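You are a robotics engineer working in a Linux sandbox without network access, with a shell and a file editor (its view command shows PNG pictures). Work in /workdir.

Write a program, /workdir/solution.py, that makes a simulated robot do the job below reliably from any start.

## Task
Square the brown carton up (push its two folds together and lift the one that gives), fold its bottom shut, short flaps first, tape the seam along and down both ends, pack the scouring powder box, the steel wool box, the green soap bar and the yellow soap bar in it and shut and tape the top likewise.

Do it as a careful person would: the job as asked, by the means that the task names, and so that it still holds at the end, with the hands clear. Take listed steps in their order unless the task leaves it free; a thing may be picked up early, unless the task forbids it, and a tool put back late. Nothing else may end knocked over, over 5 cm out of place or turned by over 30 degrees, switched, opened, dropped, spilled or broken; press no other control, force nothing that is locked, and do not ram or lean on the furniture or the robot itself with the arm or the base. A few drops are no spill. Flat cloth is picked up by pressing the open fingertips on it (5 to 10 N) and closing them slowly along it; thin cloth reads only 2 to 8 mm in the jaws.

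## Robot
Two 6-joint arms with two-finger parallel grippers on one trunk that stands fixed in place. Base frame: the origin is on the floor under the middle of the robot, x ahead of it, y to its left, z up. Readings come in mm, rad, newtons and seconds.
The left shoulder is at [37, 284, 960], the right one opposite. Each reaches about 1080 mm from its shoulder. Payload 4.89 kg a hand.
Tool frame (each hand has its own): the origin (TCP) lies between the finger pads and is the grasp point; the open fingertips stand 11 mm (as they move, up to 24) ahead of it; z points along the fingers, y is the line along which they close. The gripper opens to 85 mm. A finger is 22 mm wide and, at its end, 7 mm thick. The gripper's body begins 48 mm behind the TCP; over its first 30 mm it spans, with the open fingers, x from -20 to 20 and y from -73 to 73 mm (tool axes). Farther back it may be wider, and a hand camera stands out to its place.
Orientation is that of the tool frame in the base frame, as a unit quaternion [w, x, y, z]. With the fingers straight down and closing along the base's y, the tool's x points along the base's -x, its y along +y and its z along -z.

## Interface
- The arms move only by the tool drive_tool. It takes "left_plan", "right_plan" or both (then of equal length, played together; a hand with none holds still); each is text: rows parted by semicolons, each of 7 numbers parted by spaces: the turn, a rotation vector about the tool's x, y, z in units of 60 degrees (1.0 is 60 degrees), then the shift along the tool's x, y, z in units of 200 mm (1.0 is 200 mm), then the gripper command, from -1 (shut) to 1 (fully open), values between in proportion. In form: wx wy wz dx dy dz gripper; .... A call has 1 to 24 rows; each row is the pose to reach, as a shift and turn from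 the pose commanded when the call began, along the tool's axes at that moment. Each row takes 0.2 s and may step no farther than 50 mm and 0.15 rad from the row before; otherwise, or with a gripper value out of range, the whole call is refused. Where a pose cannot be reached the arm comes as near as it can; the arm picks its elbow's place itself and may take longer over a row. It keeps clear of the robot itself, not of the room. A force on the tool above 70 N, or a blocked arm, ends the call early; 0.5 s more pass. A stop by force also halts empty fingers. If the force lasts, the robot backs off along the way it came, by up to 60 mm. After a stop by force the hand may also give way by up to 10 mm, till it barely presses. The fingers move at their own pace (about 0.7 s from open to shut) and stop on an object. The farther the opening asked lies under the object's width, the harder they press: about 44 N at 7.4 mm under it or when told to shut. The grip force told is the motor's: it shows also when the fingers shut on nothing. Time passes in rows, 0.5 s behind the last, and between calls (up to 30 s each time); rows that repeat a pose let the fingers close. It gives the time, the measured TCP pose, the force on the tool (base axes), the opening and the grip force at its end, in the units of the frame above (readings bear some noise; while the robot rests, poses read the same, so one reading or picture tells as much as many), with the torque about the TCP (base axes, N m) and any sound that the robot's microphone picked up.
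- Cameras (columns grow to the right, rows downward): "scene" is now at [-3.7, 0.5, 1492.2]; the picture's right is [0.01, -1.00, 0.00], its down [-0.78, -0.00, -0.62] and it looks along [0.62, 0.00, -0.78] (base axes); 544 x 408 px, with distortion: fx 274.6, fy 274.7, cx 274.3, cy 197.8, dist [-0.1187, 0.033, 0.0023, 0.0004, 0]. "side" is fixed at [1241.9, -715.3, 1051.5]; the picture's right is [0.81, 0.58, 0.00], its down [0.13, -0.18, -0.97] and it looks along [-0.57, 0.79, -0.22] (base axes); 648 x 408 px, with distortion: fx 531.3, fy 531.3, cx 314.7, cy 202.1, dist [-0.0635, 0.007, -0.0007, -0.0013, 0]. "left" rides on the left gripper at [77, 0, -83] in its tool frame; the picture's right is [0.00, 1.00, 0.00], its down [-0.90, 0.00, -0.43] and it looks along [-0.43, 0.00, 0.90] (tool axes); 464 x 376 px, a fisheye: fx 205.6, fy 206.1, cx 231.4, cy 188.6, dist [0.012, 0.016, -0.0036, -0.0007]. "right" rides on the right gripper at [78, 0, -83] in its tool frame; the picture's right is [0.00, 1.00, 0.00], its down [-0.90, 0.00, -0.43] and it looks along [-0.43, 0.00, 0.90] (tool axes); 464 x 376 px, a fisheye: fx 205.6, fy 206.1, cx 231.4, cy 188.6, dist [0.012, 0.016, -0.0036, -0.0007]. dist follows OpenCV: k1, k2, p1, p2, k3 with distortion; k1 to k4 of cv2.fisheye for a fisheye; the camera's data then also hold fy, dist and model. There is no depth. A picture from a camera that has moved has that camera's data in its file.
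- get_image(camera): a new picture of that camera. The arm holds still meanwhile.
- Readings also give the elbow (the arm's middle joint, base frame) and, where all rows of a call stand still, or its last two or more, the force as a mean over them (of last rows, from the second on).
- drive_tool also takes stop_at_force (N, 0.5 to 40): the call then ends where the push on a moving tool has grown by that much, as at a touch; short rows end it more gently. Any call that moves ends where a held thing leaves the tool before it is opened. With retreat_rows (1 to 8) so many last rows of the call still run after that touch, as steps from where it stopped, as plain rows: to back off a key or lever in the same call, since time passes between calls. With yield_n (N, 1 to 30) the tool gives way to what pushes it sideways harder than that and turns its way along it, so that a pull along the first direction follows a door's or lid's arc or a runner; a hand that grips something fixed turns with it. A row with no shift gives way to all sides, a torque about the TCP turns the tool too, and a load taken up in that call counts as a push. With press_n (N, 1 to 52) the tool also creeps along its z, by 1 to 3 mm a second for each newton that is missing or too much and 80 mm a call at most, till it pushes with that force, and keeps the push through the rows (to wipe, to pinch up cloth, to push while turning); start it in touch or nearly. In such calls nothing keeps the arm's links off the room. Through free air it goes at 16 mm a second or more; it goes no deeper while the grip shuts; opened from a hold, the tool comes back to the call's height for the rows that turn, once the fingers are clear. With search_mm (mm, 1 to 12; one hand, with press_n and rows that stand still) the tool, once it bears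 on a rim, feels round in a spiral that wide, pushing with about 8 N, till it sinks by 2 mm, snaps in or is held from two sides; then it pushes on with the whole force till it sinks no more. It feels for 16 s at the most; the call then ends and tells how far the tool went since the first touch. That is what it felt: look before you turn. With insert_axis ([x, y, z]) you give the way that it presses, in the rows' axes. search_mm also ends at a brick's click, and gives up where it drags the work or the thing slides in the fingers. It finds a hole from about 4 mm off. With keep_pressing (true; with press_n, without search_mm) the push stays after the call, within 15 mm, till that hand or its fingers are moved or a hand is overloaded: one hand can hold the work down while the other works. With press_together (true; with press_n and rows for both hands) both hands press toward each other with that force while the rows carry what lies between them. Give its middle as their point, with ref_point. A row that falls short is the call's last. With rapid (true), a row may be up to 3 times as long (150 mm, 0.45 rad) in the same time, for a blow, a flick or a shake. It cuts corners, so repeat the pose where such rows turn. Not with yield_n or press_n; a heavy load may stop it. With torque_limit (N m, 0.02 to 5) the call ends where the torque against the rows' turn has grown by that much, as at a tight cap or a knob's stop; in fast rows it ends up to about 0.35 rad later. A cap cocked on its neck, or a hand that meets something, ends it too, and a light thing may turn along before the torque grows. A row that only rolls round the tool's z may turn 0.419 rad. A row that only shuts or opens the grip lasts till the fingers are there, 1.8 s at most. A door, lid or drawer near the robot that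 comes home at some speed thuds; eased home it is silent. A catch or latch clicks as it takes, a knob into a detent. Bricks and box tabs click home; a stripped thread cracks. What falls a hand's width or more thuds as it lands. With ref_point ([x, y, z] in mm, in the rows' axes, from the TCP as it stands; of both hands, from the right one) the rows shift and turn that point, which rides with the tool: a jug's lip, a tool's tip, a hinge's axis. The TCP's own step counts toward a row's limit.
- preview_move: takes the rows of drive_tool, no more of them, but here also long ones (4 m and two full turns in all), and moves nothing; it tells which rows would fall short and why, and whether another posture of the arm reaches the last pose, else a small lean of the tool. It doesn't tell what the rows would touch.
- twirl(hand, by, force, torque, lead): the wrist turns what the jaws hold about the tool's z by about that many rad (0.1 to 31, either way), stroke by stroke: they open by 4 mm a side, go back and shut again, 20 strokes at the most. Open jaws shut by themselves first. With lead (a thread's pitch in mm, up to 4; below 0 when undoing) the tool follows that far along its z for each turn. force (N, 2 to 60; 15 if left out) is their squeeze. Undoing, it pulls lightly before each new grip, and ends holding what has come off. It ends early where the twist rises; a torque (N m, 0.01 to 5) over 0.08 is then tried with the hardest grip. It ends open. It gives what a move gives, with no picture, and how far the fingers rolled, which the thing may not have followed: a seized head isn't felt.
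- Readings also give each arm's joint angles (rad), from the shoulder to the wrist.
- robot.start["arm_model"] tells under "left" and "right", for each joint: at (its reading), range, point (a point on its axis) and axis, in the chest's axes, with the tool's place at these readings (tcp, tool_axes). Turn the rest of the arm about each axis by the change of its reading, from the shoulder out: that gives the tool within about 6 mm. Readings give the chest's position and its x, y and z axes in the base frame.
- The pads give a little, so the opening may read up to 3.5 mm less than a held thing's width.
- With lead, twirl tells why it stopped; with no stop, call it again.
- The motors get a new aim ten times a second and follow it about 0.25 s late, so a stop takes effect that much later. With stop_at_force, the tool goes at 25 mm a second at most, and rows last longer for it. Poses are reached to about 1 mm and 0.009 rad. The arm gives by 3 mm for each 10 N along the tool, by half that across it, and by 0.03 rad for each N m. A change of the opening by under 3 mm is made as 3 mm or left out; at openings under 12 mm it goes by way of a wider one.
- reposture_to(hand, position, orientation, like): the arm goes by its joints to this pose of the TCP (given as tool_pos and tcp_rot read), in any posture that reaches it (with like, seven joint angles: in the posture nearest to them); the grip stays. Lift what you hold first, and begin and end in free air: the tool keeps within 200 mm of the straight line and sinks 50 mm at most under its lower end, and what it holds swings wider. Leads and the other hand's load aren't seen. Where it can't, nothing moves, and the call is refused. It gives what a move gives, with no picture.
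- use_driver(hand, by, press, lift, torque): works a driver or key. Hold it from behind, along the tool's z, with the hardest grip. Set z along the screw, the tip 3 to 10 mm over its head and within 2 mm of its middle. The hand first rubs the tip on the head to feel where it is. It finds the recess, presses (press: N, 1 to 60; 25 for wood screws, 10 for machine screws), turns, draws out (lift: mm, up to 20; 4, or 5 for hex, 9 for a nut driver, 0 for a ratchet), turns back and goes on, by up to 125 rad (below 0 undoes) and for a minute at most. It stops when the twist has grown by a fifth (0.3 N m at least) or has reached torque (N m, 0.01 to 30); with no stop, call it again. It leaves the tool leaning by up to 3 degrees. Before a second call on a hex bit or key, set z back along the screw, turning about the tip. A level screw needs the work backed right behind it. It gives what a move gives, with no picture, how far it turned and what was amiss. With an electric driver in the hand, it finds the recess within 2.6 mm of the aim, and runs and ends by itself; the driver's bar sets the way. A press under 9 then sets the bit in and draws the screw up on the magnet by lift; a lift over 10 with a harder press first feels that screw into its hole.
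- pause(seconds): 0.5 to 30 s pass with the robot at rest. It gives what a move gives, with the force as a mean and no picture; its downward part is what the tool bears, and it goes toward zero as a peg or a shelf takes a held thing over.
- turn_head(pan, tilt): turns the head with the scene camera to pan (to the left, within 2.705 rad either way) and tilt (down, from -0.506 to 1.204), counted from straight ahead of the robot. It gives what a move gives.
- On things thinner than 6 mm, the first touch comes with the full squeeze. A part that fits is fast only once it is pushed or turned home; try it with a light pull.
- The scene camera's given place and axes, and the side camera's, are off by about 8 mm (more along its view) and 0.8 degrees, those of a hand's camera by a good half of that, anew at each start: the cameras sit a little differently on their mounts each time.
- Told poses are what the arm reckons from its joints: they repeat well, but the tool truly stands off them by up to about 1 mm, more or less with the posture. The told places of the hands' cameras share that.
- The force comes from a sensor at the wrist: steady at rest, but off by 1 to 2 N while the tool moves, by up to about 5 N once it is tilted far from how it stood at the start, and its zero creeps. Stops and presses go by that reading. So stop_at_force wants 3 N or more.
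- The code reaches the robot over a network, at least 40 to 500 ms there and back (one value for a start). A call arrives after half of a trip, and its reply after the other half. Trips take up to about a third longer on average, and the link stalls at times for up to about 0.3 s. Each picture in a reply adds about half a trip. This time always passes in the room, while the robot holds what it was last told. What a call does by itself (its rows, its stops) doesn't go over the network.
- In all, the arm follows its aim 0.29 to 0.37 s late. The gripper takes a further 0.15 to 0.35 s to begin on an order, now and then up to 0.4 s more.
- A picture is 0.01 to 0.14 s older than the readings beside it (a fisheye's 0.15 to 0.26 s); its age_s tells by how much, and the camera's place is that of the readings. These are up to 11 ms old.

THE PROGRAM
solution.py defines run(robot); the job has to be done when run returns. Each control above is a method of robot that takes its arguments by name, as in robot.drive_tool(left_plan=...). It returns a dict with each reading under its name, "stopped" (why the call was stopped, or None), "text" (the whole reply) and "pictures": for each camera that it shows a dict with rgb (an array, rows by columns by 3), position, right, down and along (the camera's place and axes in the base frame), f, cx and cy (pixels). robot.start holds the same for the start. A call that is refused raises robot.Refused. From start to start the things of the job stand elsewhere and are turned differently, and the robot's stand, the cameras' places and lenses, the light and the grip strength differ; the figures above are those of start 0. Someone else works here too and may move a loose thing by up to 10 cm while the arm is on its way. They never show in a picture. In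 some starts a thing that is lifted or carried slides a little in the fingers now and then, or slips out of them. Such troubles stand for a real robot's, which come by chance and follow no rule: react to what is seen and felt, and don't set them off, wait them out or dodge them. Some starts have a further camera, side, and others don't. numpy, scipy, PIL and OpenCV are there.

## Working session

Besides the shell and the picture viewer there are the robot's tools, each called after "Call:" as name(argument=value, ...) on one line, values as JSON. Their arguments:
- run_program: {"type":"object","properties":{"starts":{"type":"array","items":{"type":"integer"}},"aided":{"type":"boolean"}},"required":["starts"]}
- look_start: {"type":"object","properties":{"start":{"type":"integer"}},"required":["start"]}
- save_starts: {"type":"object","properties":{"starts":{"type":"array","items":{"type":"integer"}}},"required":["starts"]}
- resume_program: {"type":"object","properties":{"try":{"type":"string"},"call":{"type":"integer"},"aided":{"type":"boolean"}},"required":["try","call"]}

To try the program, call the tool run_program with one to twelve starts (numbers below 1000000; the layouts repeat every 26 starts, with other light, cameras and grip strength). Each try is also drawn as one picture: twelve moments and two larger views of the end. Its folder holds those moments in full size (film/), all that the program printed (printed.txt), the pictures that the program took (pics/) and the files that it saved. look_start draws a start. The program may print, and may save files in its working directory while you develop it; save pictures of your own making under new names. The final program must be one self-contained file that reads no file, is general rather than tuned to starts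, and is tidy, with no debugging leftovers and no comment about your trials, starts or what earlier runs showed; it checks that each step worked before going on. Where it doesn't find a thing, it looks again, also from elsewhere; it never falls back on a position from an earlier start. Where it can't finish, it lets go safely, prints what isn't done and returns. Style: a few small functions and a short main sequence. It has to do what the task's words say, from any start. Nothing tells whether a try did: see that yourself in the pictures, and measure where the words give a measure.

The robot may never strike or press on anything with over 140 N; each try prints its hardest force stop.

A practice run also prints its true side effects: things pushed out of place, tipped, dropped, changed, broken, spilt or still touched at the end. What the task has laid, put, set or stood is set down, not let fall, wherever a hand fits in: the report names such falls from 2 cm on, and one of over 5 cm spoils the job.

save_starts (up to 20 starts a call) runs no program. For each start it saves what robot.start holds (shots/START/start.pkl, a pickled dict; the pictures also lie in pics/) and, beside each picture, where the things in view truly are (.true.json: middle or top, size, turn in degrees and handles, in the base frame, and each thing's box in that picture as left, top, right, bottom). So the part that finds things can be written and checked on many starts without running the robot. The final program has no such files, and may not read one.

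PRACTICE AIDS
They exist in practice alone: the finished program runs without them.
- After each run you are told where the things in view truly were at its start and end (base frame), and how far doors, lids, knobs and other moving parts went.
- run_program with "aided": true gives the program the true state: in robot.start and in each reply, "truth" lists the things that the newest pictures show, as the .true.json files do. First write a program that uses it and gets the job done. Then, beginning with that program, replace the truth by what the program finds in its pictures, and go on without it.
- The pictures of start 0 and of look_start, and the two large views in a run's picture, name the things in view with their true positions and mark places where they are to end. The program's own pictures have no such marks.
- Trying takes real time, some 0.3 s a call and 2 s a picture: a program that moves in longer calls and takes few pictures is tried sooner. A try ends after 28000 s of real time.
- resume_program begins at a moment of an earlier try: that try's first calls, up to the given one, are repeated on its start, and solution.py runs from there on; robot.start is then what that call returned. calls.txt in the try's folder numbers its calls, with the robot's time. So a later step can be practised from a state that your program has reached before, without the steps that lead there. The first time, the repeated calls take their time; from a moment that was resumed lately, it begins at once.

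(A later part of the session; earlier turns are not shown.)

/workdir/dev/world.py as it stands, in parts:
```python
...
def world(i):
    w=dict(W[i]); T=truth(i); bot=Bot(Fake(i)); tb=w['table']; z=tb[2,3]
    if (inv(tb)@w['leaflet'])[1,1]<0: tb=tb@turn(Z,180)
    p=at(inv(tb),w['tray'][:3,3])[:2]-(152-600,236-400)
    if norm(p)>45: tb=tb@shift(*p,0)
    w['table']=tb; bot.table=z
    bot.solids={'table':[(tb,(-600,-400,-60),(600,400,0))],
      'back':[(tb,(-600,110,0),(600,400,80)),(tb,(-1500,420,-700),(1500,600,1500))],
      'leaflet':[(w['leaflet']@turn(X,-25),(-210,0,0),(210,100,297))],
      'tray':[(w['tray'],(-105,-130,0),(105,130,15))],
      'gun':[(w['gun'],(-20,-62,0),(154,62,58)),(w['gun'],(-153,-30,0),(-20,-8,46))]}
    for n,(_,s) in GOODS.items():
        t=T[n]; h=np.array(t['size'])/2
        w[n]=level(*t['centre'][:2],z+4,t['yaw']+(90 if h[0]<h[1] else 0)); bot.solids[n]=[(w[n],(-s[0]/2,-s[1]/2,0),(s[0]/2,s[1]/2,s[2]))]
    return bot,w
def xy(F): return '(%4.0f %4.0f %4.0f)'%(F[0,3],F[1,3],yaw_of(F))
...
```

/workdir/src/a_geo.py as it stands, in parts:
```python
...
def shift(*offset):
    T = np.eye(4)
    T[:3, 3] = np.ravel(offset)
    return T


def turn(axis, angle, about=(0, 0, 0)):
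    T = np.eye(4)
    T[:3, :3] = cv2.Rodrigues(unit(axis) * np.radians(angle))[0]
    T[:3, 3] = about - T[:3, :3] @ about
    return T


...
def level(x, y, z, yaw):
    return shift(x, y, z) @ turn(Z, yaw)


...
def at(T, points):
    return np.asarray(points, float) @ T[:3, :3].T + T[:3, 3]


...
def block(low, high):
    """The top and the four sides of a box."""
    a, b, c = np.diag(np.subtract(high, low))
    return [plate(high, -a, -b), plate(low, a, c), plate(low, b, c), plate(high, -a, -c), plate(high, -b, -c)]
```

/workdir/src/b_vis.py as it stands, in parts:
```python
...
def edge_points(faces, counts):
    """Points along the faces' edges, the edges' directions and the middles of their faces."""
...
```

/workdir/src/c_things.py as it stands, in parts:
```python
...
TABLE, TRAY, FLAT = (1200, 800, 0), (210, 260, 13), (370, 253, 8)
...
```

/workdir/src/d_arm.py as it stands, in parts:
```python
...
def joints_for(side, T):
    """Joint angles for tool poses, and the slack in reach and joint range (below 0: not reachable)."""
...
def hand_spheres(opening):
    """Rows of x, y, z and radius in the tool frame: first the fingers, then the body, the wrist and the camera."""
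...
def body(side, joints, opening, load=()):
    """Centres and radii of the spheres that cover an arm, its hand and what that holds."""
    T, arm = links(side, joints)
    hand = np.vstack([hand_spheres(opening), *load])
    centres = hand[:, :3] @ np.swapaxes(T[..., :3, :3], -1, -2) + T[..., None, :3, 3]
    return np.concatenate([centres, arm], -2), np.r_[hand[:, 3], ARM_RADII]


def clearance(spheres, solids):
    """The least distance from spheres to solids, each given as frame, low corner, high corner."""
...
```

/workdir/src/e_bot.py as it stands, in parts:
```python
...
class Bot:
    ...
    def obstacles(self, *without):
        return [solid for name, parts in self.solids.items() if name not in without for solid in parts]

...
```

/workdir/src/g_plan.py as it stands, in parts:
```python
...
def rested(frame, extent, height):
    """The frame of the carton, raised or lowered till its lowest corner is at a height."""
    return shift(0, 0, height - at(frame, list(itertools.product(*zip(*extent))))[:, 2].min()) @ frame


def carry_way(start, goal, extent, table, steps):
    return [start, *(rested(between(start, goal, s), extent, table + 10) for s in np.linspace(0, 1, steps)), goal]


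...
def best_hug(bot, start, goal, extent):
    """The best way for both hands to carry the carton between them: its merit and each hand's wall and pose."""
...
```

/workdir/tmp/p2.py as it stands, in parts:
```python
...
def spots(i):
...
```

```bash
cd /workdir && cat > tmp/p4.py <<'E'
exec(open('/workdir/dev/world.py').read())
S=pickle.load(open('tmp/spots.pkl','rb'))
OPEN=((-114,-79,-126.5),(114,79,126.5)); SHUT=((-114,-79,-52.5),(114,79,126.5))
def explain(bot,A,B,ext):
    s,h=best_hug(bot,A,B,ext); print('  merit %.0f'%s)
    if h is None: return
    way=carry_way(A,B,ext,bot.table,5)
    for side,(n,H) in h.items():
        k=np.argwhere(abs(HUGS[tuple(n)]-H).max((2,3))<1e-6)[0]
        fr=np.array([way[0]@shift(25*n),*way[1:-1],way[-1]@shift(25*n)])
        j,sl=joints_for(side,fr@H); c,r=body(side,j,40)
        ob={nm:clearance((c,r),so) for nm,so in bot.solids.items()}
        print('   ',side,n,'aside',k[0]-1,'swing',k[1]//5*10,'cone',30+k[1]%5*10,'slack',sl.astype(int),'jump %.2f'%abs(np.diff(j,axis=0)).max(),{a:(int(b.min()),int(b.argmin())) for a,b in ob.items() if b.min()<30},'self %.0f'%clearance((c[1,8:],r[8:]),[(way[1],*ext)]),j[1],j[-2])
if __name__=='__main__':
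  for i,r in ((0,(-48,6,47)),(4,(-69,-19,49)),(13,(-35,28,45)),(13,(-35,0,25)),(1,(-39,7,25))):
    bot,w=world(i); F,G,G2=S[i]; print(i)
    B=G@shift(0,0,126.5)@turn(X,180); C=G2@shift(0,0,52.5)@turn(Z,180); M=B@turn(Y,90)
    V=rested(shift(r[0],r[1],0)@turn(Z,r[2],M[:3,3])@M,SHUT,bot.table)
    explain(bot,B,V,SHUT); explain(bot,V,C,SHUT)
E
python3 tmp/p4.py
```

```text
0
  merit 1
    left [-0. -1. -0.] aside -1 swing 30 cone 70 slack [  9  12 141 219 151 140 127] jump 0.84 {'back': (20, 6), 'scouring powder box': (14, 6), 'steel wool box': (17, 6)} self 19 [ 0.22  1.17  0.36  0.93  1.39 -1.84] [ 0.45  0.83  2.1   3.98  1.87 -1.21]
    right [0. 1. 0.] aside -1 swing 320 cone 40 slack [73 73 77 78 73 65 62] jump 0.34 {} self 51 [-0.01  0.58  1.92  2.52  0.52 -0.71] [-0.05  0.82  1.91  3.18  0.48 -2.07]
  merit 0
    left [-0. -1. -0.] aside 1 swing 130 cone 70 slack [171 159 180 187 188 179 173] jump 0.56 {'back': (11, 6), 'leaflet': (17, 6)} self 2 [ 0.1   0.69  1.28  1.43  0.99 -1.21] [ 0.16  0.88  1.76  3.43  1.05 -1.75]
    right [0. 1. 0.] aside 1 swing 230 cone 50 slack [ 49  49 161 176 150 137 126] jump 0.85 {'table': (29, 6)} self 33 [ 0.1   1.02  0.71  0.92  1.01 -1.75] [ 0.15  0.88  2.09  4.01  1.32 -1.22]
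4
  merit -2
    left [-0. -1. -0.] aside 1 swing 10 cone 60 slack [ 17  17 145 228 179 106  92] jump 0.81 {'table': (25, 6), 'tray': (12, 6), 'scouring powder box': (2, 5), 'green soap bar': (14, 5)} self 33 [ 0.24  1.16  0.42  1.32  1.08 -1.76] [ 0.7   0.96  1.82  4.17  2.18 -1.38]
    right [0. 1. 0.] aside 1 swing 300 cone 40 slack [80 74 86 94 97 84 75] jump 0.33 {} self 51 [-0.2   0.83  1.32  1.27  0.52 -1.36] [-0.19  0.57  1.67  1.9   0.63 -2.63]
  merit -0
    left [-0. -1. -0.] aside 1 swing 130 cone 70 slack [145 143 166 182 187 177 171] jump 0.48 {'back': (11, 6)} self 2 [ 0.24  0.68  1.34  1.69  0.87 -0.88] [ 0.26  0.92  1.66  3.37  1.04 -1.76]
    right [0. 1. 0.] aside 1 swing 240 cone 70 slack [ 65  67 187 190 126 122 106] jump 0.83 {'table': (26, 6)} self 16 [ 0.09  0.89  0.83  1.12  1.42 -1.89] [ 0.29  0.89  2.15  4.09  1.93 -1.18]
13
  merit -9
    left [-0. -1. -0.] aside 1 swing 20 cone 70 slack [  0   3 131 222 142  95  82] jump 0.95 {'back': (8, 6)} self 20 [ 0.19  1.24  0.21  0.99  1.38 -1.95] [ 0.24  0.75  2.23  4.22  1.64 -1.42]
    right [0. 1. 0.] aside 1 swing 330 cone 40 slack [ 93  95 101 102  98  89  81] jump 0.30 {} self 51 [ 0.03  0.65  1.85  2.81  0.63 -0.54] [ 0.08  0.82  1.89  3.66  0.6  -1.68]
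  merit 0
    left [-0. -1. -0.] aside 1 swing 130 cone 70 slack [154 144 188 183 170 148 143] jump 0.61 {'back': (20, 6), 'leaflet': (10, 4)} self 2 [ 0.01  0.72  1.21  1.31  1.09 -1.38] [ 0.04  0.81  1.92  3.42  0.89 -1.95]
    right [0. 1. 0.] aside 1 swing 230 cone 50 slack [ 60  57 159 185 144 129 114] jump 0.78 {'table': (29, 6), 'tray': (29, 6)} self 33 [ 0.16  1.    0.76  1.04  0.9  -1.61] [ 0.38  0.89  2.11  4.05  1.61 -1.05]
13
  merit -7
    left [-0. -1. -0.] aside 1 swing 20 cone 70 slack [  0   3 120 211 159 113 108] jump 0.91 {'back': (10, 6)} self 20 [ 0.19  1.24  0.21  0.99  1.38 -1.95] [ 0.08  0.76  2.16  4.13  1.16 -1.59]
    right [0. 1. 0.] aside 1 swing 340 cone 30 slack [ 92  97 111 120 122  96  89] jump 0.30 {} self 58 [ 0.04  0.72  1.94  3.32  0.64 -0.4 ] [ 0.08  0.9   2.    4.22  0.74 -1.46]
  merit -6
    left [-0. -1. -0.] aside 1 swing 130 cone 70 slack [ 62  57 137 197 176 148 143] jump 0.70 {'back': (20, 6), 'leaflet': (-2, 4)} self 2 [ 0.11  0.95  0.76  1.01  1.24 -1.6 ] [ 0.04  0.81  1.92  3.42  0.89 -1.95]
    right [0. 1. 0.] aside 1 swing 180 cone 40 slack [ 82  75  72  84 110 142 131] jump 0.77 {} self 50 [ 0.02  1.09  0.9   0.42  0.53 -1.57] [ 0.1   0.72  2.09  3.4   0.89 -0.75]
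1
  merit -1
    left [-0. -1. -0.] aside 1 swing 10 cone 30 slack [ 17  16  89 110 139 111 102] jump 0.83 {'table': (7, 6), 'tray': (5, 5), 'green soap bar': (8, 5)} self 58 [ 0.19  1.29  0.42  1.41  0.54 -1.7 ] [ 0.31  1.06  1.61  4.14  1.   -1.48]
    right [0. 1. 0.] aside 1 swing 300 cone 30 slack [84 79 81 80 75 66 69] jump 0.33 {} self 58 [-0.29  1.02  0.96  0.92  0.55 -1.6 ] [-0.29  0.66  1.61  1.9   0.48 -2.57]
  merit 10
    left [-0. -1. -0.] aside -1 swing 140 cone 50 slack [ 83  72  89 111 130 137 142] jump 0.43 {} self 29 [ 0.21  1.1   0.85  1.4   0.62 -1.14] [ 0.26  1.12  1.18  3.03  0.9  -1.52]
    right [0. 1. 0.] aside -1 swing 230 cone 40 slack [ 47  52 128 126 110 102  95] jump 0.80 {'table': (28, 6)} self 50 [-0.17  1.13  0.73  0.93  0.95 -1.89] [-0.26  0.98  1.8   3.61  0.66 -1.62]
```

```bash
cd /workdir && sed -i 's/(tb,(-600,110,0),(600,400,80))/(tb,(-600,130,0),(600,400,65))/' dev/world.py && cat > tmp/p5.py <<'E'
exec(open('tmp/p4.py').read().split("if __name__")[0])
for i,r in ((0,(33,-52,43)),(4,(54,-28,44)),(21,(53,-17,51)),(1,(-3,35,46))):
    bot,w=world(i); F,G,G2=S[i]; print(i,xy(G),xy(G2))
    B=G@shift(0,0,126.5)@turn(X,180); C=G2@shift(0,0,52.5)@turn(Z,180); M=B@turn(Y,-90)
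    V=rested(shift(r[0],r[1],0)@turn(Z,r[2],M[:3,3])@M,SHUT,bot.table)
    explain(bot,B,V,SHUT); explain(bot,V,C,SHUT)
E
python3 tmp/p5.py
```

```text
0 ( 710   -8  -30) ( 755  -59  -23)
  merit 18
    left [-0. -1. -0.] aside -1 swing 310 cone 70 slack [142 146 172 183 121  50  64] jump 0.60 {} self 18 [ 0.05  0.65  1.91  3.23  0.88 -1.96] [ 0.17  0.99  0.71  1.17  0.99 -1.21]
    right [0. 1. 0.] aside -1 swing 70 cone 60 slack [101 116 142 193 195  66  67] jump 0.74 {} self 31 [ 0.53  0.86  2.03  4.12  2.05 -1.23] [ 0.04  0.92  0.82  1.29  1.12 -1.77]
  merit -11
    left [-0. -1. -0.] aside 0 swing 200 cone 60 slack [118 129 194 215 127   4   3] jump 0.90 {'leaflet': (26, 6), 'tray': (17, 0), 'scouring powder box': (-3, 0), 'steel wool box': (-3, 0)} self 7 [ 0.38  0.94  1.84  4.05  1.62 -1.37] [ 0.2   1.34  0.23  1.12  1.13 -1.78]
    right [0. 1. 0.] aside 0 swing 180 cone 50 slack [ 64  71 103 130 148 156 154] jump 0.40 {} self 29 [-0.13  1.17  1.61  4.34  0.52 -1.57] [-0.02  0.68  1.83  2.82  0.93 -1.09]
4 ( 726  -90  -23) ( 729 -137  -29)
  merit 1
    left [-0. -1. -0.] aside 0 swing 310 cone 70 slack [182 187 194 162  98  41  59] jump 0.56 {'leaflet': (27, 6)} self 12 [ 0.23  0.77  1.69  3.28  1.09 -1.7 ] [ 0.22  1.09  0.65  1.32  0.91 -1.01]
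    right [0. 1. 0.] aside 0 swing 70 cone 60 slack [ 79  93 145 210 150  16  12] jump 0.83 {} self 10 [ 0.2   0.84  2.12  4.23  1.62 -1.38] [-0.01  1.16  0.41  1.07  1.2  -1.95]
  merit -26
    left [-0. -1. -0.] aside 1 swing 200 cone 70 slack [161 157 219 209 116   4   4] jump 0.86 {'table': (6, 0), 'tray': (-8, 0), 'scouring powder box': (-21, 0), 'steel wool box': (-21, 0), 'green soap bar': (11, 1), 'yellow soap bar': (-1, 1)} self -16 [ 0.59  1.09  1.51  3.79  2.11 -1.24] [ 0.34  1.32  0.22  1.15  1.29 -1.74]
    right [0. 1. 0.] aside 1 swing 140 cone 40 slack [55 55 65 73 79 80 84] jump 0.36 {} self 50 [-0.21  0.88  1.54  2.42  0.43 -2.57] [-0.23  0.68  1.88  2.19  0.55 -1.16]
21 ( 720  -80  -25) ( 771 -127  -18)
  merit -2
    left [-0. -1. -0.] aside -1 swing 300 cone 60 slack [121 128 149 158 153 140 140] jump 0.45 {} self 27 [ 0.12  0.83  1.81  3.56  0.79 -1.78] [ 0.18  0.78  1.23  1.95  0.85 -0.81]
    right [0. 1. 0.] aside -1 swing 80 cone 60 slack [ 26  42 123 183 187  36  30] jump 0.88 {'table': (2, 0), 'tray': (3, 1), 'green soap bar': (11, 1), 'yellow soap bar': (27, 1)} self 31 [ 0.31  0.97  2.1   4.49  1.78 -1.45] [ 0.01  1.03  0.61  1.24  1.18 -2.05]
  merit -19
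    left [-0. -1. -0.] aside -1 swing 190 cone 50 slack [101 114 217 213 120   3   4] jump 0.90 {'table': (20, 0), 'back': (15, 0), 'leaflet': (2, 6), 'tray': (5, 0), 'scouring powder box': (-11, 0), 'steel wool box': (-15, 0)} self 29 [ 0.49  1.03  1.67  4.13  1.81 -1.43] [ 0.22  1.39  0.22  1.36  0.89 -1.7 ]
    right [0. 1. 0.] aside -1 swing 140 cone 40 slack [ 52  56  70  82  91  97 100] jump 0.36 {} self 50 [-0.18  0.8   1.44  2.1   0.43 -2.72] [-0.21  0.95  1.24  1.6   0.64 -1.44]
1 ( 773 -169  -15) ( 787 -174  -12)
  merit 11
    left [-0. -1. -0.] aside -1 swing 310 cone 40 slack [ 95 101 103 100  92  81  79] jump 0.33 {} self 51 [ 0.21  0.96  1.47  3.26  0.66 -1.63] [ 0.17  0.81  1.51  2.69  0.56 -0.31]
    right [0. 1. 0.] aside -1 swing 80 cone 70 slack [ 40  50 135 196 173  39  32] jump 0.87 {} self 18 [ 0.04  0.96  2.08  4.45  1.52 -1.52] [ 0.02  1.    0.63  1.3   1.35 -2.09]
  merit -0
    left [-0. -1. -0.] aside -1 swing 190 cone 40 slack [101 115 216 194 120  12  15] jump 0.85 {'table': (14, 0), 'tray': (14, 0)} self 50 [ 0.52  1.05  1.62  4.12  1.75 -1.42] [ 0.22  1.37  0.37  1.57  0.7  -1.56]
    right [0. 1. 0.] aside -1 swing 150 cone 50 slack [ 48  48  80 107 129 105 108] jump 0.33 {} self 29 [-0.23  0.78  1.56  2.42  0.39 -2.71] [-0.21  0.99  1.03  1.5   0.87 -1.57]
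```

```bash
cd /workdir && cat > tmp/p6.py <<'E'
exec(open('tmp/p4.py').read().split("if __name__")[0])
FACES=[turn(X,a) for a in (0,180,90,-90)]+[turn(Y,a) for a in (90,-90)]
def face(K): k=abs(K[2,:3]).argmax(); return 'uvw'[k]+'-+'[int(K[2,k]>0)]
def desc(K): return '%s(%.0f %.0f %.0f)'%(face(K),K[0,3],K[1,3],(np.degrees(np.arctan2(*K[1::-1,0 if abs(K[2,0])<.5 else 2]))+90)%180-90)
def roadmap(bot,A,B,ext,N=800):
    rnd=np.random.default_rng(0); mid=(A[:2,3]+B[:2,3])/2; t=time.time()
    nodes=[rested(level(*rnd.normal(mid,50),0,rnd.uniform(0,360))@FACES[k%6],ext,bot.table) for k in range(N)]
    edges=edge_points(block(*ext),[5]*20)[0]
    def fits(K): return min(clearance((at(K,edges),0),bot.obstacles('table','carton')),(np.divide(TABLE,2)-abs(at(inv(bot.solids['table'][0][0])@K,np.clip(edges,-OUTSIDE,OUTSIDE))))[:,:2].min()+5)>15
    nodes=np.array([A,B,B@turn(Z,180)]+[K for K in nodes if fits(K)]); n=len(nodes)
    E=np.full((n,n),-999.)
    for nm in (X,-X,Y,-Y):
        idx=np.flatnonzero((abs(nodes[:,2,:3]@nm)<.3)&(nodes[:,1,:3]@nm>0.3)); pair=[]
        for side,wall in ((L,nm),(R,-nm)):
            H=HUGS[tuple(wall)]
            j,sl=joints_for(side,nodes[idx,None,None]@shift(12*wall)@H)
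            hs=hand_spheres(40)[8:]; own=clearance((hs[:,:3]@np.swapaxes(H[...,:3,:3],-1,-2)+H[...,None,:3,3],hs[:,3]),[(np.eye(4),*ext)])+10
            m=np.minimum(sl,own); ok=m>5
            m[ok]=np.minimum(m[ok],clearance(body(side,j[ok],40),bot.obstacles('carton')))
            m=m.astype(np.float32)
            pair.append(np.array([np.minimum(a,m).max(-1) for a in m]))
        E[np.ix_(idx,idx)]=np.maximum(E[np.ix_(idx,idx)],np.minimum(*pair).max(-1))
    t1=time.time()-t; known={}
    while True:
        width=np.full(n,-999.); width[0]=999; paths=[[0]]*n; best=[]
        for k in range(4):
            w=np.minimum(width[:,None],E); width=w.max(0); paths=[paths[a]+[b] for b,a in enumerate(w.argmax(0))]
            best+=[(min(width[g],20)-4*k,paths[g]) for g in (1,2)]
        s,p=max(best); new=[e for e in zip(p,p[1:]) if e not in known]
        if not new: break
        for a,b in new: known[a,b]=E[a,b]=best_hug(bot,nodes[a],nodes[b],ext)[0]
    print('   n=%d %.0fs+%.0fs checks %d'%(n,t1,time.time()-t-t1,len(known)),desc(A),' '.join('[%.0f] %s'%(E[a,b],desc(nodes[b])) for a,b in zip(p,p[1:])))
for i in map(int,sys.argv[1:]):
    bot,w=world(i); F,G,G2=S[i]; print(i)
    A=F@shift(110,0,79)@turn(X,-90); B=G@shift(0,0,126.5)@turn(X,180); C=G2@shift(0,0,52.5)@turn(Z,180)
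    roadmap(bot,A,B,OPEN); roadmap(bot,B,C,SHUT)
E
timeout 550 python3 tmp/p6.py 0 4 21 1 15 25
```

```text
0
   n=457 6s+2s checks 28 v-(684 -26 -35) [16] w-(676 -26 -83) [22] w-(710 -8 -30)
   n=556 7s+22s checks 400 w-(710 -8 -30) [10] u+(706 -79 42) [13] w+(671 -91 -5) [9] w+(755 -59 -23)
4
   n=496 6s+16s checks 252 v-(722 -116 -42) [21] v-(806 -70 -66) [20] w-(703 -112 -83) [24] w-(796 -30 -29) [28] w-(726 -90 -23)
   n=542 8s+43s checks 875 w-(726 -90 -23) [11] w-(706 -81 28) [10] u-(661 -67 -6) [6] w+(729 -137 -29)
21
   n=531 7s+4s checks 72 v-(705 -113 -39) [20] w-(697 -89 84) [21] w-(729 -80 51) [22] w-(720 -80 -25)
   n=644 9s+24s checks 407 w-(720 -80 -25) [16] u-(701 -45 2) [11] w+(684 -161 -5) [14] w+(771 -127 -18)
1
   n=361 5s+12s checks 243 v-(813 -171 -64) [10] w-(807 -155 -86) [17] w-(761 -133 31) [12] w-(773 -169 -15)
   n=362 5s+9s checks 192 w-(773 -169 -15) [23] u-(840 -175 5) [16] w+(820 -197 12) [17] w+(830 -203 -0) [16] w+(787 -174 -12)
15
   n=381 5s+2s checks 19 v-(714 110 -53) [24] w-(681 101 -83) [19] w-(690 111 -32)
   n=430 6s+28s checks 471 w-(690 111 -32) [12] v-(797 119 -77) [11] w+(692 75 -82) [11] w+(704 108 -29)
25
   n=262 3s+10s checks 171 v-(798 -193 -89) [23] w-(751 -220 -83) [40] w-(814 -254 50) [23] w-(849 -235 36) [24] w-(786 -160 -14)
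   n=254 3s+4s checks 78 w-(786 -160 -14) [25] u-(761 -200 16) [11] w+(796 -161 -13)
```

```bash
cd /workdir && for r in 009 016 017; do echo == $r; grep -v "^$" runs/${r}_start10/printed.txt | cut -c1-200 | head -42; done; ls runs/037_start1; head -12 runs/037_start1/calls.txt; head -12 runs/037_start1/log.txt | cut -c1-100
```

```text
== 009
t=32.6 n=2 | r p[ 737. -407.  783.] err[  1.5 -10.    1.4] 0.023 F[  3.2 -26.1   1.8] w40.0  
   STATE carton [704.0, -140.0, 749.0] y-83.0 t0 bawa=173.1 lewa=6.9
== 016
   STATE carton [706.0, -158.0, 749.0] y-83.0 t0 bawa=178.0 lewa=2.0
t=7.2 n=22 | r p[ 720. -267.  780.] err[0.4 0.6 0.8] 0.003 F[0.1 0.1 0. ] w85.1  
t=8.8 n=3 | r p[ 720. -266.  770.] err[0.3 0.7 3.2] 0.003 F[-1.2 -0.2  7.6] w85.5  
t=11.3 n=7 | r p[ 812. -225.  770.] err[-0.5 -1.1  2.7] 0.006 F[-3.6 -3.4  8.1] w85.8  
t=12.8 n=2 | r p[ 813. -224.  831.] err[0.2 0.2 0.4] 0.002 F[ 0.1  0.  -0.5] w85.1  
   STATE carton [744.0, -143.0, 749.0] y-71.0 t0 bato=0.5 bawa=178.0 lewa=2.0
wanted [730. -20.] -68 got [707.7  -39.16] -70.7307056015312
t=19.0 n=16 | l p[703. -26. 770.] err[-0.1  0.1 -0.3] 0.002 F[ 0.5 -0.3 -0.2] w40.0 | r p[ 836. -406.  770.] err[-0.5  0.4 -0.1] 0.006 F[-0.2  0.2 -0.2] w40.0  
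t=21.0 n=10 | r p[ 833. -399.  770.] err[  6.5 -19.    0.2] 0.003 F[-0.5  0.1  0.3] w40.0 stopped in row 6 (right hand): touch 
370.0337815492216
t=23.3 n=6 | r p[ 831. -393.  781.] err[ 1.5 -5.4  0. ] 0.013 F[  3.6 -12.5  -0.4] w39.6  
t=24.8 n=2 | r p[ 830. -392.  782.] err[ 2. -7.  1.] 0.015 F[  4.8 -15.8  -0.1] w39.6  
   STATE carton [742.0, -136.0, 752.0] y-71.0 t2 bato=0.5 bawa=178.0 lewa=2.0
t=26.9 n=2 | r p[ 830. -390.  782.] err[ 2.7 -8.5  0.9] 0.022 F[  5.8 -19.6  -0.3] w39.6  
   STATE carton [742.0, -135.0, 753.0] y-71.0 t2 bato=0.5 bawa=178.0 lewa=2.0
t=29.0 n=2 | r p[ 830. -388.  784.] err[ 3.2 -9.4  2.2] 0.023 F[  6.7 -23.    1.1] w39.6  
   STATE carton [742.0, -134.0, 749.0] y-71.0 t0 bato=0.5 bawa=173.0 lewa=7.0
t=34.8 n=20 | l p[699. -16. 772.] err[-0.4  0.3 -0.6] 0.006 F[ 2.3  1.7 -1.9] w40.0 | r p[ 776. -232.  913.] err[0.6 0.4 0.7] 0.008 F[ 0.4 -0.7  1.2] w40.0  
   STATE carton [743.0, -139.0, 756.0] y-71.0 t4 bato=0.5 bawa=78.9 frto=0.1 lewa=101.1
t=38.4 n=9 | r p[ 835. -404.  859.] err[ 0.2 -0.4 -0.2] 0.007 F[ 0.   0.6 -0.6] w40.0  
   STATE carton [744.0, -140.0, 753.0] y-71.0 t2 bato=0.5 bawa=138.5 frto=0.1 lewa=41.5
t=45.3 n=20 | l p[ 631. -180.  781.] err[ 0.1 -0.3 -0.9] 0.001 F[-0.4 -0.7  2. ] w40.0 | r p[ 830. -386.  846.] err[ 0.6 -0.1  0.2] 0.005 F[-0.1  0.1 -0.1] w40.0  
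t=46.9 n=6 | l p[ 630. -179.  780.] err[-0.  -0.2 15.4] 0.003 F[0.  0.2 1.7] w40.0 stopped in row 3 (left hand): touch 
t=48.2 n=1 | l p[ 631. -180.  779.] err[ 0.1 -0.4  4.4] 0.006 F[-0.4  1.2  8.3] w40.0  
t=52.7 n=17 | r p[ 748. -150.  850.] err[ 0.1  1.  -1.2] 0.005 F[-0.3  0.   0.2] w40.0  
   STATE carton [748.0, -189.0, 749.0] y-58.0 t0 bato=0.5 bawa=178.0 frto=0.1 lebo=0.4 lewa=2.0
t=56.0 n=8 | r p[ 802. -306.  898.] err[ 0.2  0.5 -0.3] 0.003 F[-0.1 -0.1 -0.1] w40.0  
   STATE carton [748.0, -189.0, 749.0] y-58.0 t0 bato=0.5 bawa=178.0 frto=0.1 lebo=0.4 lewa=2.0
== 017
   STATE carton [744.0, -140.0, 753.0] y-71.0 t2 bato=0.5 bawa=138.5 frto=0.1 lewa=41.5
t=42.3 n=5 | l p[660.  94. 934.] err[-0.1  0.5 -0.8] 0.003 F[ 1.9  1.3 -1.2] w40.0  
   STATE carton [744.0, -140.0, 749.0] y-71.0 t0 bato=0.5 bawa=139.0 lewa=41.0
t=48.8 n=20 | l p[ 544. -185.  929.] err[26.9 33.2 21.4] 0.180 F[ 0.2  0.5 -0.6] w40.0 | r p[ 829. -387.  877.] err[-0.  -1.7 31.1] 0.025 F[0.2 0.2 0. ] w40.0  {'left hand out of reach, approached as 
Traceback (most recent call last):
  File "solution.py", line 201, in run
    b.transit(left=P @ shift(0, 0, -180), right=shift(F[:3,0]*15) @ push(36), lift=30)
    ~~~~~~~~~^^^^^^^^^^^^^^^^^^^^^^^^^^^^^^^^^^^^^^^^^^^^^^^^^^^^^^^^^^^^^^^^^^^^^^^^^
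  File "solution.py", line 159, in transit
    return self.move(**paths, **opts)
           ~~~~~~~~~^^^^^^^^^^^^^^^^^
  File "solution.py", line 147, in move
    r = self.send({s: v[i:i + 24] for s, v in rows.items()}, **opts)
  File "solution.py", line 127, in send
    assert not any('out of reach' in k for k in r), 'reach'
           ^^^^^^^^^^^^^^^^^^^^^^^^^^^^^^^^^^^^^^^
AssertionError: reach
calls.txt
film
film.png
log.txt
look_005_scene.pkl
look_006_left.pkl
look_007_right.pkl
look_009_right.pkl
pics
printed.txt
solution.py
1 1.3 s drive_tool
2 3.6 s drive_tool
3 5.3 s drive_tool
4 6.4 s turn_head
5 6.5 s get_image
6 6.5 s get_image
7 6.7 s get_image
8 9.7 s drive_tool
9 9.8 s get_image
#1 t=1 | l3 [ 710  221 1090] F[ 0.3 -0.1 -0.4] w85 | r3 [ 655 -341 1090] F[ 0.4 -0.2 -0.3] w85  
#2 t=4 | l8 [ 440  330 1090] F[0.2 0.3 0.2] w85  
#3 t=5 | r5 [ 470 -420 1090] F[0.3 1.2 0.2] w85  
#5 look scene
#6 look left
#7 look right
#8 t=10 | r11 [ 859 -279 1066] F[ 0.4  0.5 -0.2] w85  
#9 look right
```

```bash
cd /workdir && python3 - <<'E'
import pickle,glob
for f in sorted(glob.glob('runs/036_start10/look_*'))[-1:]:
    r=pickle.load(open(f,'rb'))
    for t in r['truth']: print({k:v for k,v in t.items() if k!='box'})
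E
cat runs/033_start10/printed.txt | cut -c1-190 | head -50
```

```text
{'name': 'brown carton', 'centre': [749.0, -251.0, 879.0], 'size': [220.0, 101.0, 4.0], 'yaw': 162.0, 'tilt': 87, 'foot_top_z': [762.0, 996.0]}
{'name': 'scouring powder box', 'centre': [883.0, 165.0, 770.0], 'size': [55.0, 100.0, 38.0], 'yaw': -93.0, 'tilt': 0, 'foot_top_z': [751.0, 789.0]}
{'name': 'steel wool box', 'centre': [880.0, 66.0, 769.0], 'size': [55.0, 80.0, 36.0], 'yaw': -89.0, 'tilt': 0, 'foot_top_z': [751.0, 787.0]}
{'name': 'green soap bar', 'centre': [759.0, 169.0, 766.0], 'size': [52.0, 85.0, 30.0], 'yaw': -89.0, 'tilt': 0, 'foot_top_z': [751.0, 781.0]}
{'name': 'yellow soap bar', 'centre': [756.0, 69.0, 766.0], 'size': [52.0, 85.0, 30.0], 'yaw': -94.0, 'tilt': 0, 'foot_top_z': [751.0, 781.0]}
{'name': 'brown carton back wall', 'centre': [785.0, -102.0, 882.0], 'moves': 'turns', 'axis': [0.75, -0.17, -0.64], 'pivot': [718.0, -81.0, 797.0], 'now': 92.2, 'shut_open': [90.0, 0.0]}
{'name': 'brown carton front top flap', 'centre': [682.0, -235.0, 936.0], 'handles': [[660.0, -230.0, 955.0]], 'moves': 'turns', 'axis': [-0.61, 0.2, -0.77], 'pivot': [711.0, -242.0, 911.0], 'now': 0.5, 'shut_open': [90.0, 0.0]}
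{'name': 'brown carton back top flap', 'centre': [719.0, -87.0, 939.0], 'handles': [[696.0, -83.0, 958.0]], 'moves': 'turns', 'axis': [0.61, -0.2, 0.77], 'pivot': [747.0, -93.0, 914.0], 'now': 1.2, 'shut_open': [90.0, 0.0]}
{'name': 'brown carton front bottom flap', 'centre': [796.0, -223.0, 848.0], 'handles': [[826.0, -201.0, 877.0]], 'moves': 'turns', 'axis': [0.61, -0.2, 0.77], 'pivot': [787.0, -260.0, 846.0], 'now': 90.1, 'shut_open': [90.0, 0.0]}
{'name': 'brown carton back bottom flap', 'centre': [813.0, -147.0, 848.0], 'handles': [[783.0, -169.0, 819.0]], 'moves': 'turns', 'axis': [-0.61, 0.2, -0.77], 'pivot': [823.0, -110.0, 849.0], 'now': 90.2, 'shut_open': [90.0, 0.0]}
{'name': 'brown carton left wall', 'centre': [835.0, -199.0, 966.0], 'moves': 'turns', 'axis': [0.75, -0.17, -0.64], 'pivot': [852.0, -126.0, 966.0], 'now': 87.8, 'shut_open': [90.0, 0.0]}
{'name': 'brown carton left bottom flap', 'centre': [847.0, -200.0, 907.0], 'handles': [[834.0, -172.0, 884.0]], 'moves': 'turns', 'axis': [0.24, 0.97, 0.02], 'pivot': [870.0, -207.0, 936.0], 'now': 89.9, 'shut_open': [90.0, 0.0]}
{'name': 'brown carton left top flap', 'centre': [771.0, -184.0, 1020.0], 'handles': [[749.0, -179.0, 1038.0]], 'moves': 'turns', 'axis': [-0.24, -0.97, -0.02], 'pivot': [800.0, -191.0, 996.0], 'now': 1.2, 'shut_open': [90.0, 0.0]}
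{'name': 'brown carton right bottom flap', 'centre': [757.0, -168.0, 794.0], 'handles': [[770.0, -196.0, 816.0]], 'moves': 'turns', 'axis': [-0.24, -0.97, -0.02], 'pivot': [734.0, -162.0, 765.0], 'now': 89.9, 'shut_open': [90.0, 0.0]}
{'name': 'brown carton right wall', 'centre': [699.0, -154.0, 795.0], 'moves': 'turns', 'axis': [0.75, -0.17, -0.64], 'pivot': [682.0, -227.0, 795.0], 'now': 87.8, 'shut_open': [90.0, 0.0]}
{'name': 'brown carton right top flap', 'centre': [635.0, -139.0, 849.0], 'handles': [[613.0, -134.0, 868.0]], 'moves': 'turns', 'axis': [0.24, 0.97, 0.02], 'pivot': [664.0, -146.0, 825.0], 'now': 0.0, 'shut_open': [90.0, 0.0]}
   STATE carton [762.0, -221.0, 874.0] y-14.0 t90 babo=85.6 bato=1.6 bawa=92.3 frbo=84.5 frto=0.9 lebo=89.5 lewa=87.7 ribo=89.6 riwa=87.7
t=308.7 n=4 | l p[ 767. -143.  938.] err[0.3 0.1 6.1] 0.005 F[ 2.   0.1 19.6] w84.4 | r p[ 962. -192. 1038.] err[-0.3 -0.7  0.5] 0.005 F[-1.  0. -3.] w21.8  
t=311.0 n=6 | r p[ 948. -189. 1038.] err[ 0.7 -1.1  1. ] 0.028 F[ 2.9 -0.9 -3.5] w21.8  
t=312.2 n=1 | r p[ 948. -189. 1047.] err[ 0.6 -0.9  0.2] 0.027 F[ 2.7 -1.1 -4.1] w21.8  
t=313.5 n=1 | r p[ 948. -189. 1057.] err[ 0.7 -1.3 -0.1] 0.026 F[ 2.  -1.3 -4.4] w21.8  
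t=314.8 n=1 | r p[ 948. -188. 1068.] err[ 0.6 -0.8  0.4] 0.025 F[ 2.2 -1.2 -3.9] w21.8  
t=316.1 n=1 | r p[ 947. -189. 1077.] err[ 0.5 -1.6  0.2] 0.025 F[ 2.4 -1.5 -4. ] w21.8  
t=317.4 n=1 | r p[ 948. -189. 1087.] err[ 0.6 -0.9 -0.2] 0.025 F[ 2.4 -0.9 -4.5] w21.8  
t=318.6 n=1 | r p[ 947. -188. 1098.] err[ 0.5 -0.7  0.6] 0.025 F[ 2.5 -1.7 -3.7] w21.8  
   STATE babo=90.3 bato=1.0 bawa=92.3 frbo=90.3 frto=1.5 lebo=90.0 lewa=87.7 ribo=90.0 riwa=87.7 pe gun [961.0, -193.0, 1052.0] y168.0 t90
t=322.8 n=12 | r p[ 911. -179. 1124.] err[-0.9 -0.1  4. ] 0.006 F[ 0.8 -0.3  3.9] w21.8  {'heard': 'rip'}
t=324.4 n=2 | r p[ 898. -176. 1124.] err[-0.9 -0.2  3.9] 0.005 F[ 0.7 -0.5  4.7] w21.8  {'heard': 'rip'}
t=325.9 n=2 | r p[ 883. -172. 1124.] err[-1.2 -0.2  4. ] 0.007 F[ 0.2 -0.2  3.6] w21.8  
t=327.5 n=2 | r p[ 868. -169. 1124.] err[-1.  -0.5  4. ] 0.007 F[ 0.6 -0.3  3.8] w21.8  {'heard': 'rip'}
   STATE babo=90.3 bato=0.9 bawa=92.3 frbo=90.3 frto=1.5 lebo=90.0 lewa=87.8 ribo=90.0 riwa=87.8 pe gun [885.0, -173.0, 1080.0] y-22.0 t90
t=330.7 n=13 | l p[ 759. -132.  964.] err[-35.3 -41.5 -12.5] 1.376 F[ 0.9  0.  -1.5] w59.9 stopped in row 3 (left hand): the held thing left the tool; the commanded pose is now the measured 
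t=334.1 n=11 | l p[794. -91. 976.] err[-0.4 -0.3 -0.2] 0.004 F[ 2.3  1.3 -0.8] w59.9  
t=336.0 n=4 | l p[794. -91. 946.] err[-0.1 -0.3  7.6] 0.009 F[ 1.1  0.3 13.3] w60.7  
t=338.1 n=5 | r p[ 799. -151. 1127.] err[-0.8 -0.2  4.1] 0.018 F[ 0.9 -0.6  7.5] w21.8  {'heard': 'rip'}
t=340.2 n=5 | r p[ 730. -135. 1124.] err[-1.1 -0.8  3.4] 0.024 F[ 0.1 -0.6  6.2] w21.8  {'heard': 'rip'}
t=342.2 n=5 | r p[ 661. -117. 1115.] err[-1.  -0.5  2.4] 0.026 F[-0.2 -0.3  3. ] w21.8  {'heard': 'rip, rip'}
t=344.5 n=6 | r p[ 588.  -99. 1099.] err[-1.2 -0.4  1. ] 0.026 F[-0.2  0.1  2.4] w21.8  {'heard': 'rip'}
   STATE babo=90.3 bato=1.6 bawa=92.3 frbo=90.2 lebo=90.0 leto=1.2 lewa=87.7 ribo=90.0 riwa=87.7 pe gun [629.0, -110.0, 1077.0] y-15.0 t90
t=348.3 n=9 | r p[ 508.  -78. 1019.] err[-0.1 -0.2 -2. ] 0.005 F[-1.6  0.7 -4.3] w21.8  
t=349.9 n=3 | r p[ 512.  -80. 1019.] err[-1.7  0.3 -1.7] 0.010 F[-5.3  1.6 -3.9] w21.8  {'heard': 'rip'}
t=351.4 n=2 | r p[ 512.  -80. 1007.] err[-1.4  0.2 -1.1] 0.010 F[-5.6  1.6 -3.3] w21.8  {'heard': 'rip'}
t=353.0 n=2 | r p[513. -80. 992.] err[-1.1  0.1 -1.2] 0.011 F[-5.6  1.9 -3.7] w21.8  {'heard': 'rip'}
t=354.5 n=2 | r p[513. -80. 976.] err[-1.2 -0.1 -1.6] 0.010 F[-6.   1.6 -3.9] w21.8  
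t=355.9 n=2 | r p[513. -79. 961.] err[-0.7  0.6 -1.8] 0.010 F[-5.9  1.5 -3.9] w21.8  
   STATE babo=90.3 bato=1.6 bawa=92.2 frbo=90.2 lebo=90.0 leto=1.2 lewa=87.8 ribo=90.0 riwa=87.8 pe gun [560.0, -92.0, 957.0] y-15.0 t90
t=358.7 n=2 | r p[531. -84. 987.] err[ 0.2 -0.2 -1.5] 0.004 F[-1.3  0.7 -4.3] w21.8  
t=360.0 n=1 | r p[ 547.  -89. 1002.] err[-0.2 -0.8 -1.6] 0.005 F[-1.2  1.2 -4.4] w21.8  
t=361.2 n=1 | r p[ 562.  -92. 1014.] err[-0.7 -0.5 -0.9] 0.004 F[-4.   1.5 -3.5] w21.8  
t=362.5 n=1 | r p[ 576.  -95. 1024.] err[-3.   0.9  0.4] 0.014 F[-10.7   2.6  -0.4] w22.6  
t=364.5 n=5 | r p[ 536.  -86. 1042.] err[-0.1 -0.8 -2. ] 0.006 F[-0.5  0.3 -4.1] w22.6  
t=366.2 n=6 | l p[794. -92. 978.] err[ -0.3  -0.5 -40.2] 0.003 F[ 2.6  1.3 -1.3] w59.9 | r p[ 521. -212. 1067.] err[ 15.1 123.1 -26.8] 0.006 F[-1.   0.3 -4.2] w21.8 stopped in row 4 (left ha
t=367.9 n=3 | l p[ 794.  -91. 1018.] err[-0.2  0.  -0. ] 0.003 F[ 3.   1.6 -1.3] w59.9 | r p[ 506. -335. 1094.] err[ 0.  -0.2 -0.3] 0.004 F[-1.   0.4 -4. ] w21.8  
t=373.0 n=20 | l p[ 677. -120. 1013.] err[-0.2  0.2  0.6] 0.006 F[ 1.  -0.1 -0.9] w59.9  
   STATE babo=90.3 bawa=92.2 frbo=90.2 frto=0.5 lebo=90.0 leto=1.2 lewa=87.8 ribo=90.0 riwa=87.8 pe gun [544.0, -346.0, 1067.0] y-16.0 t89
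```

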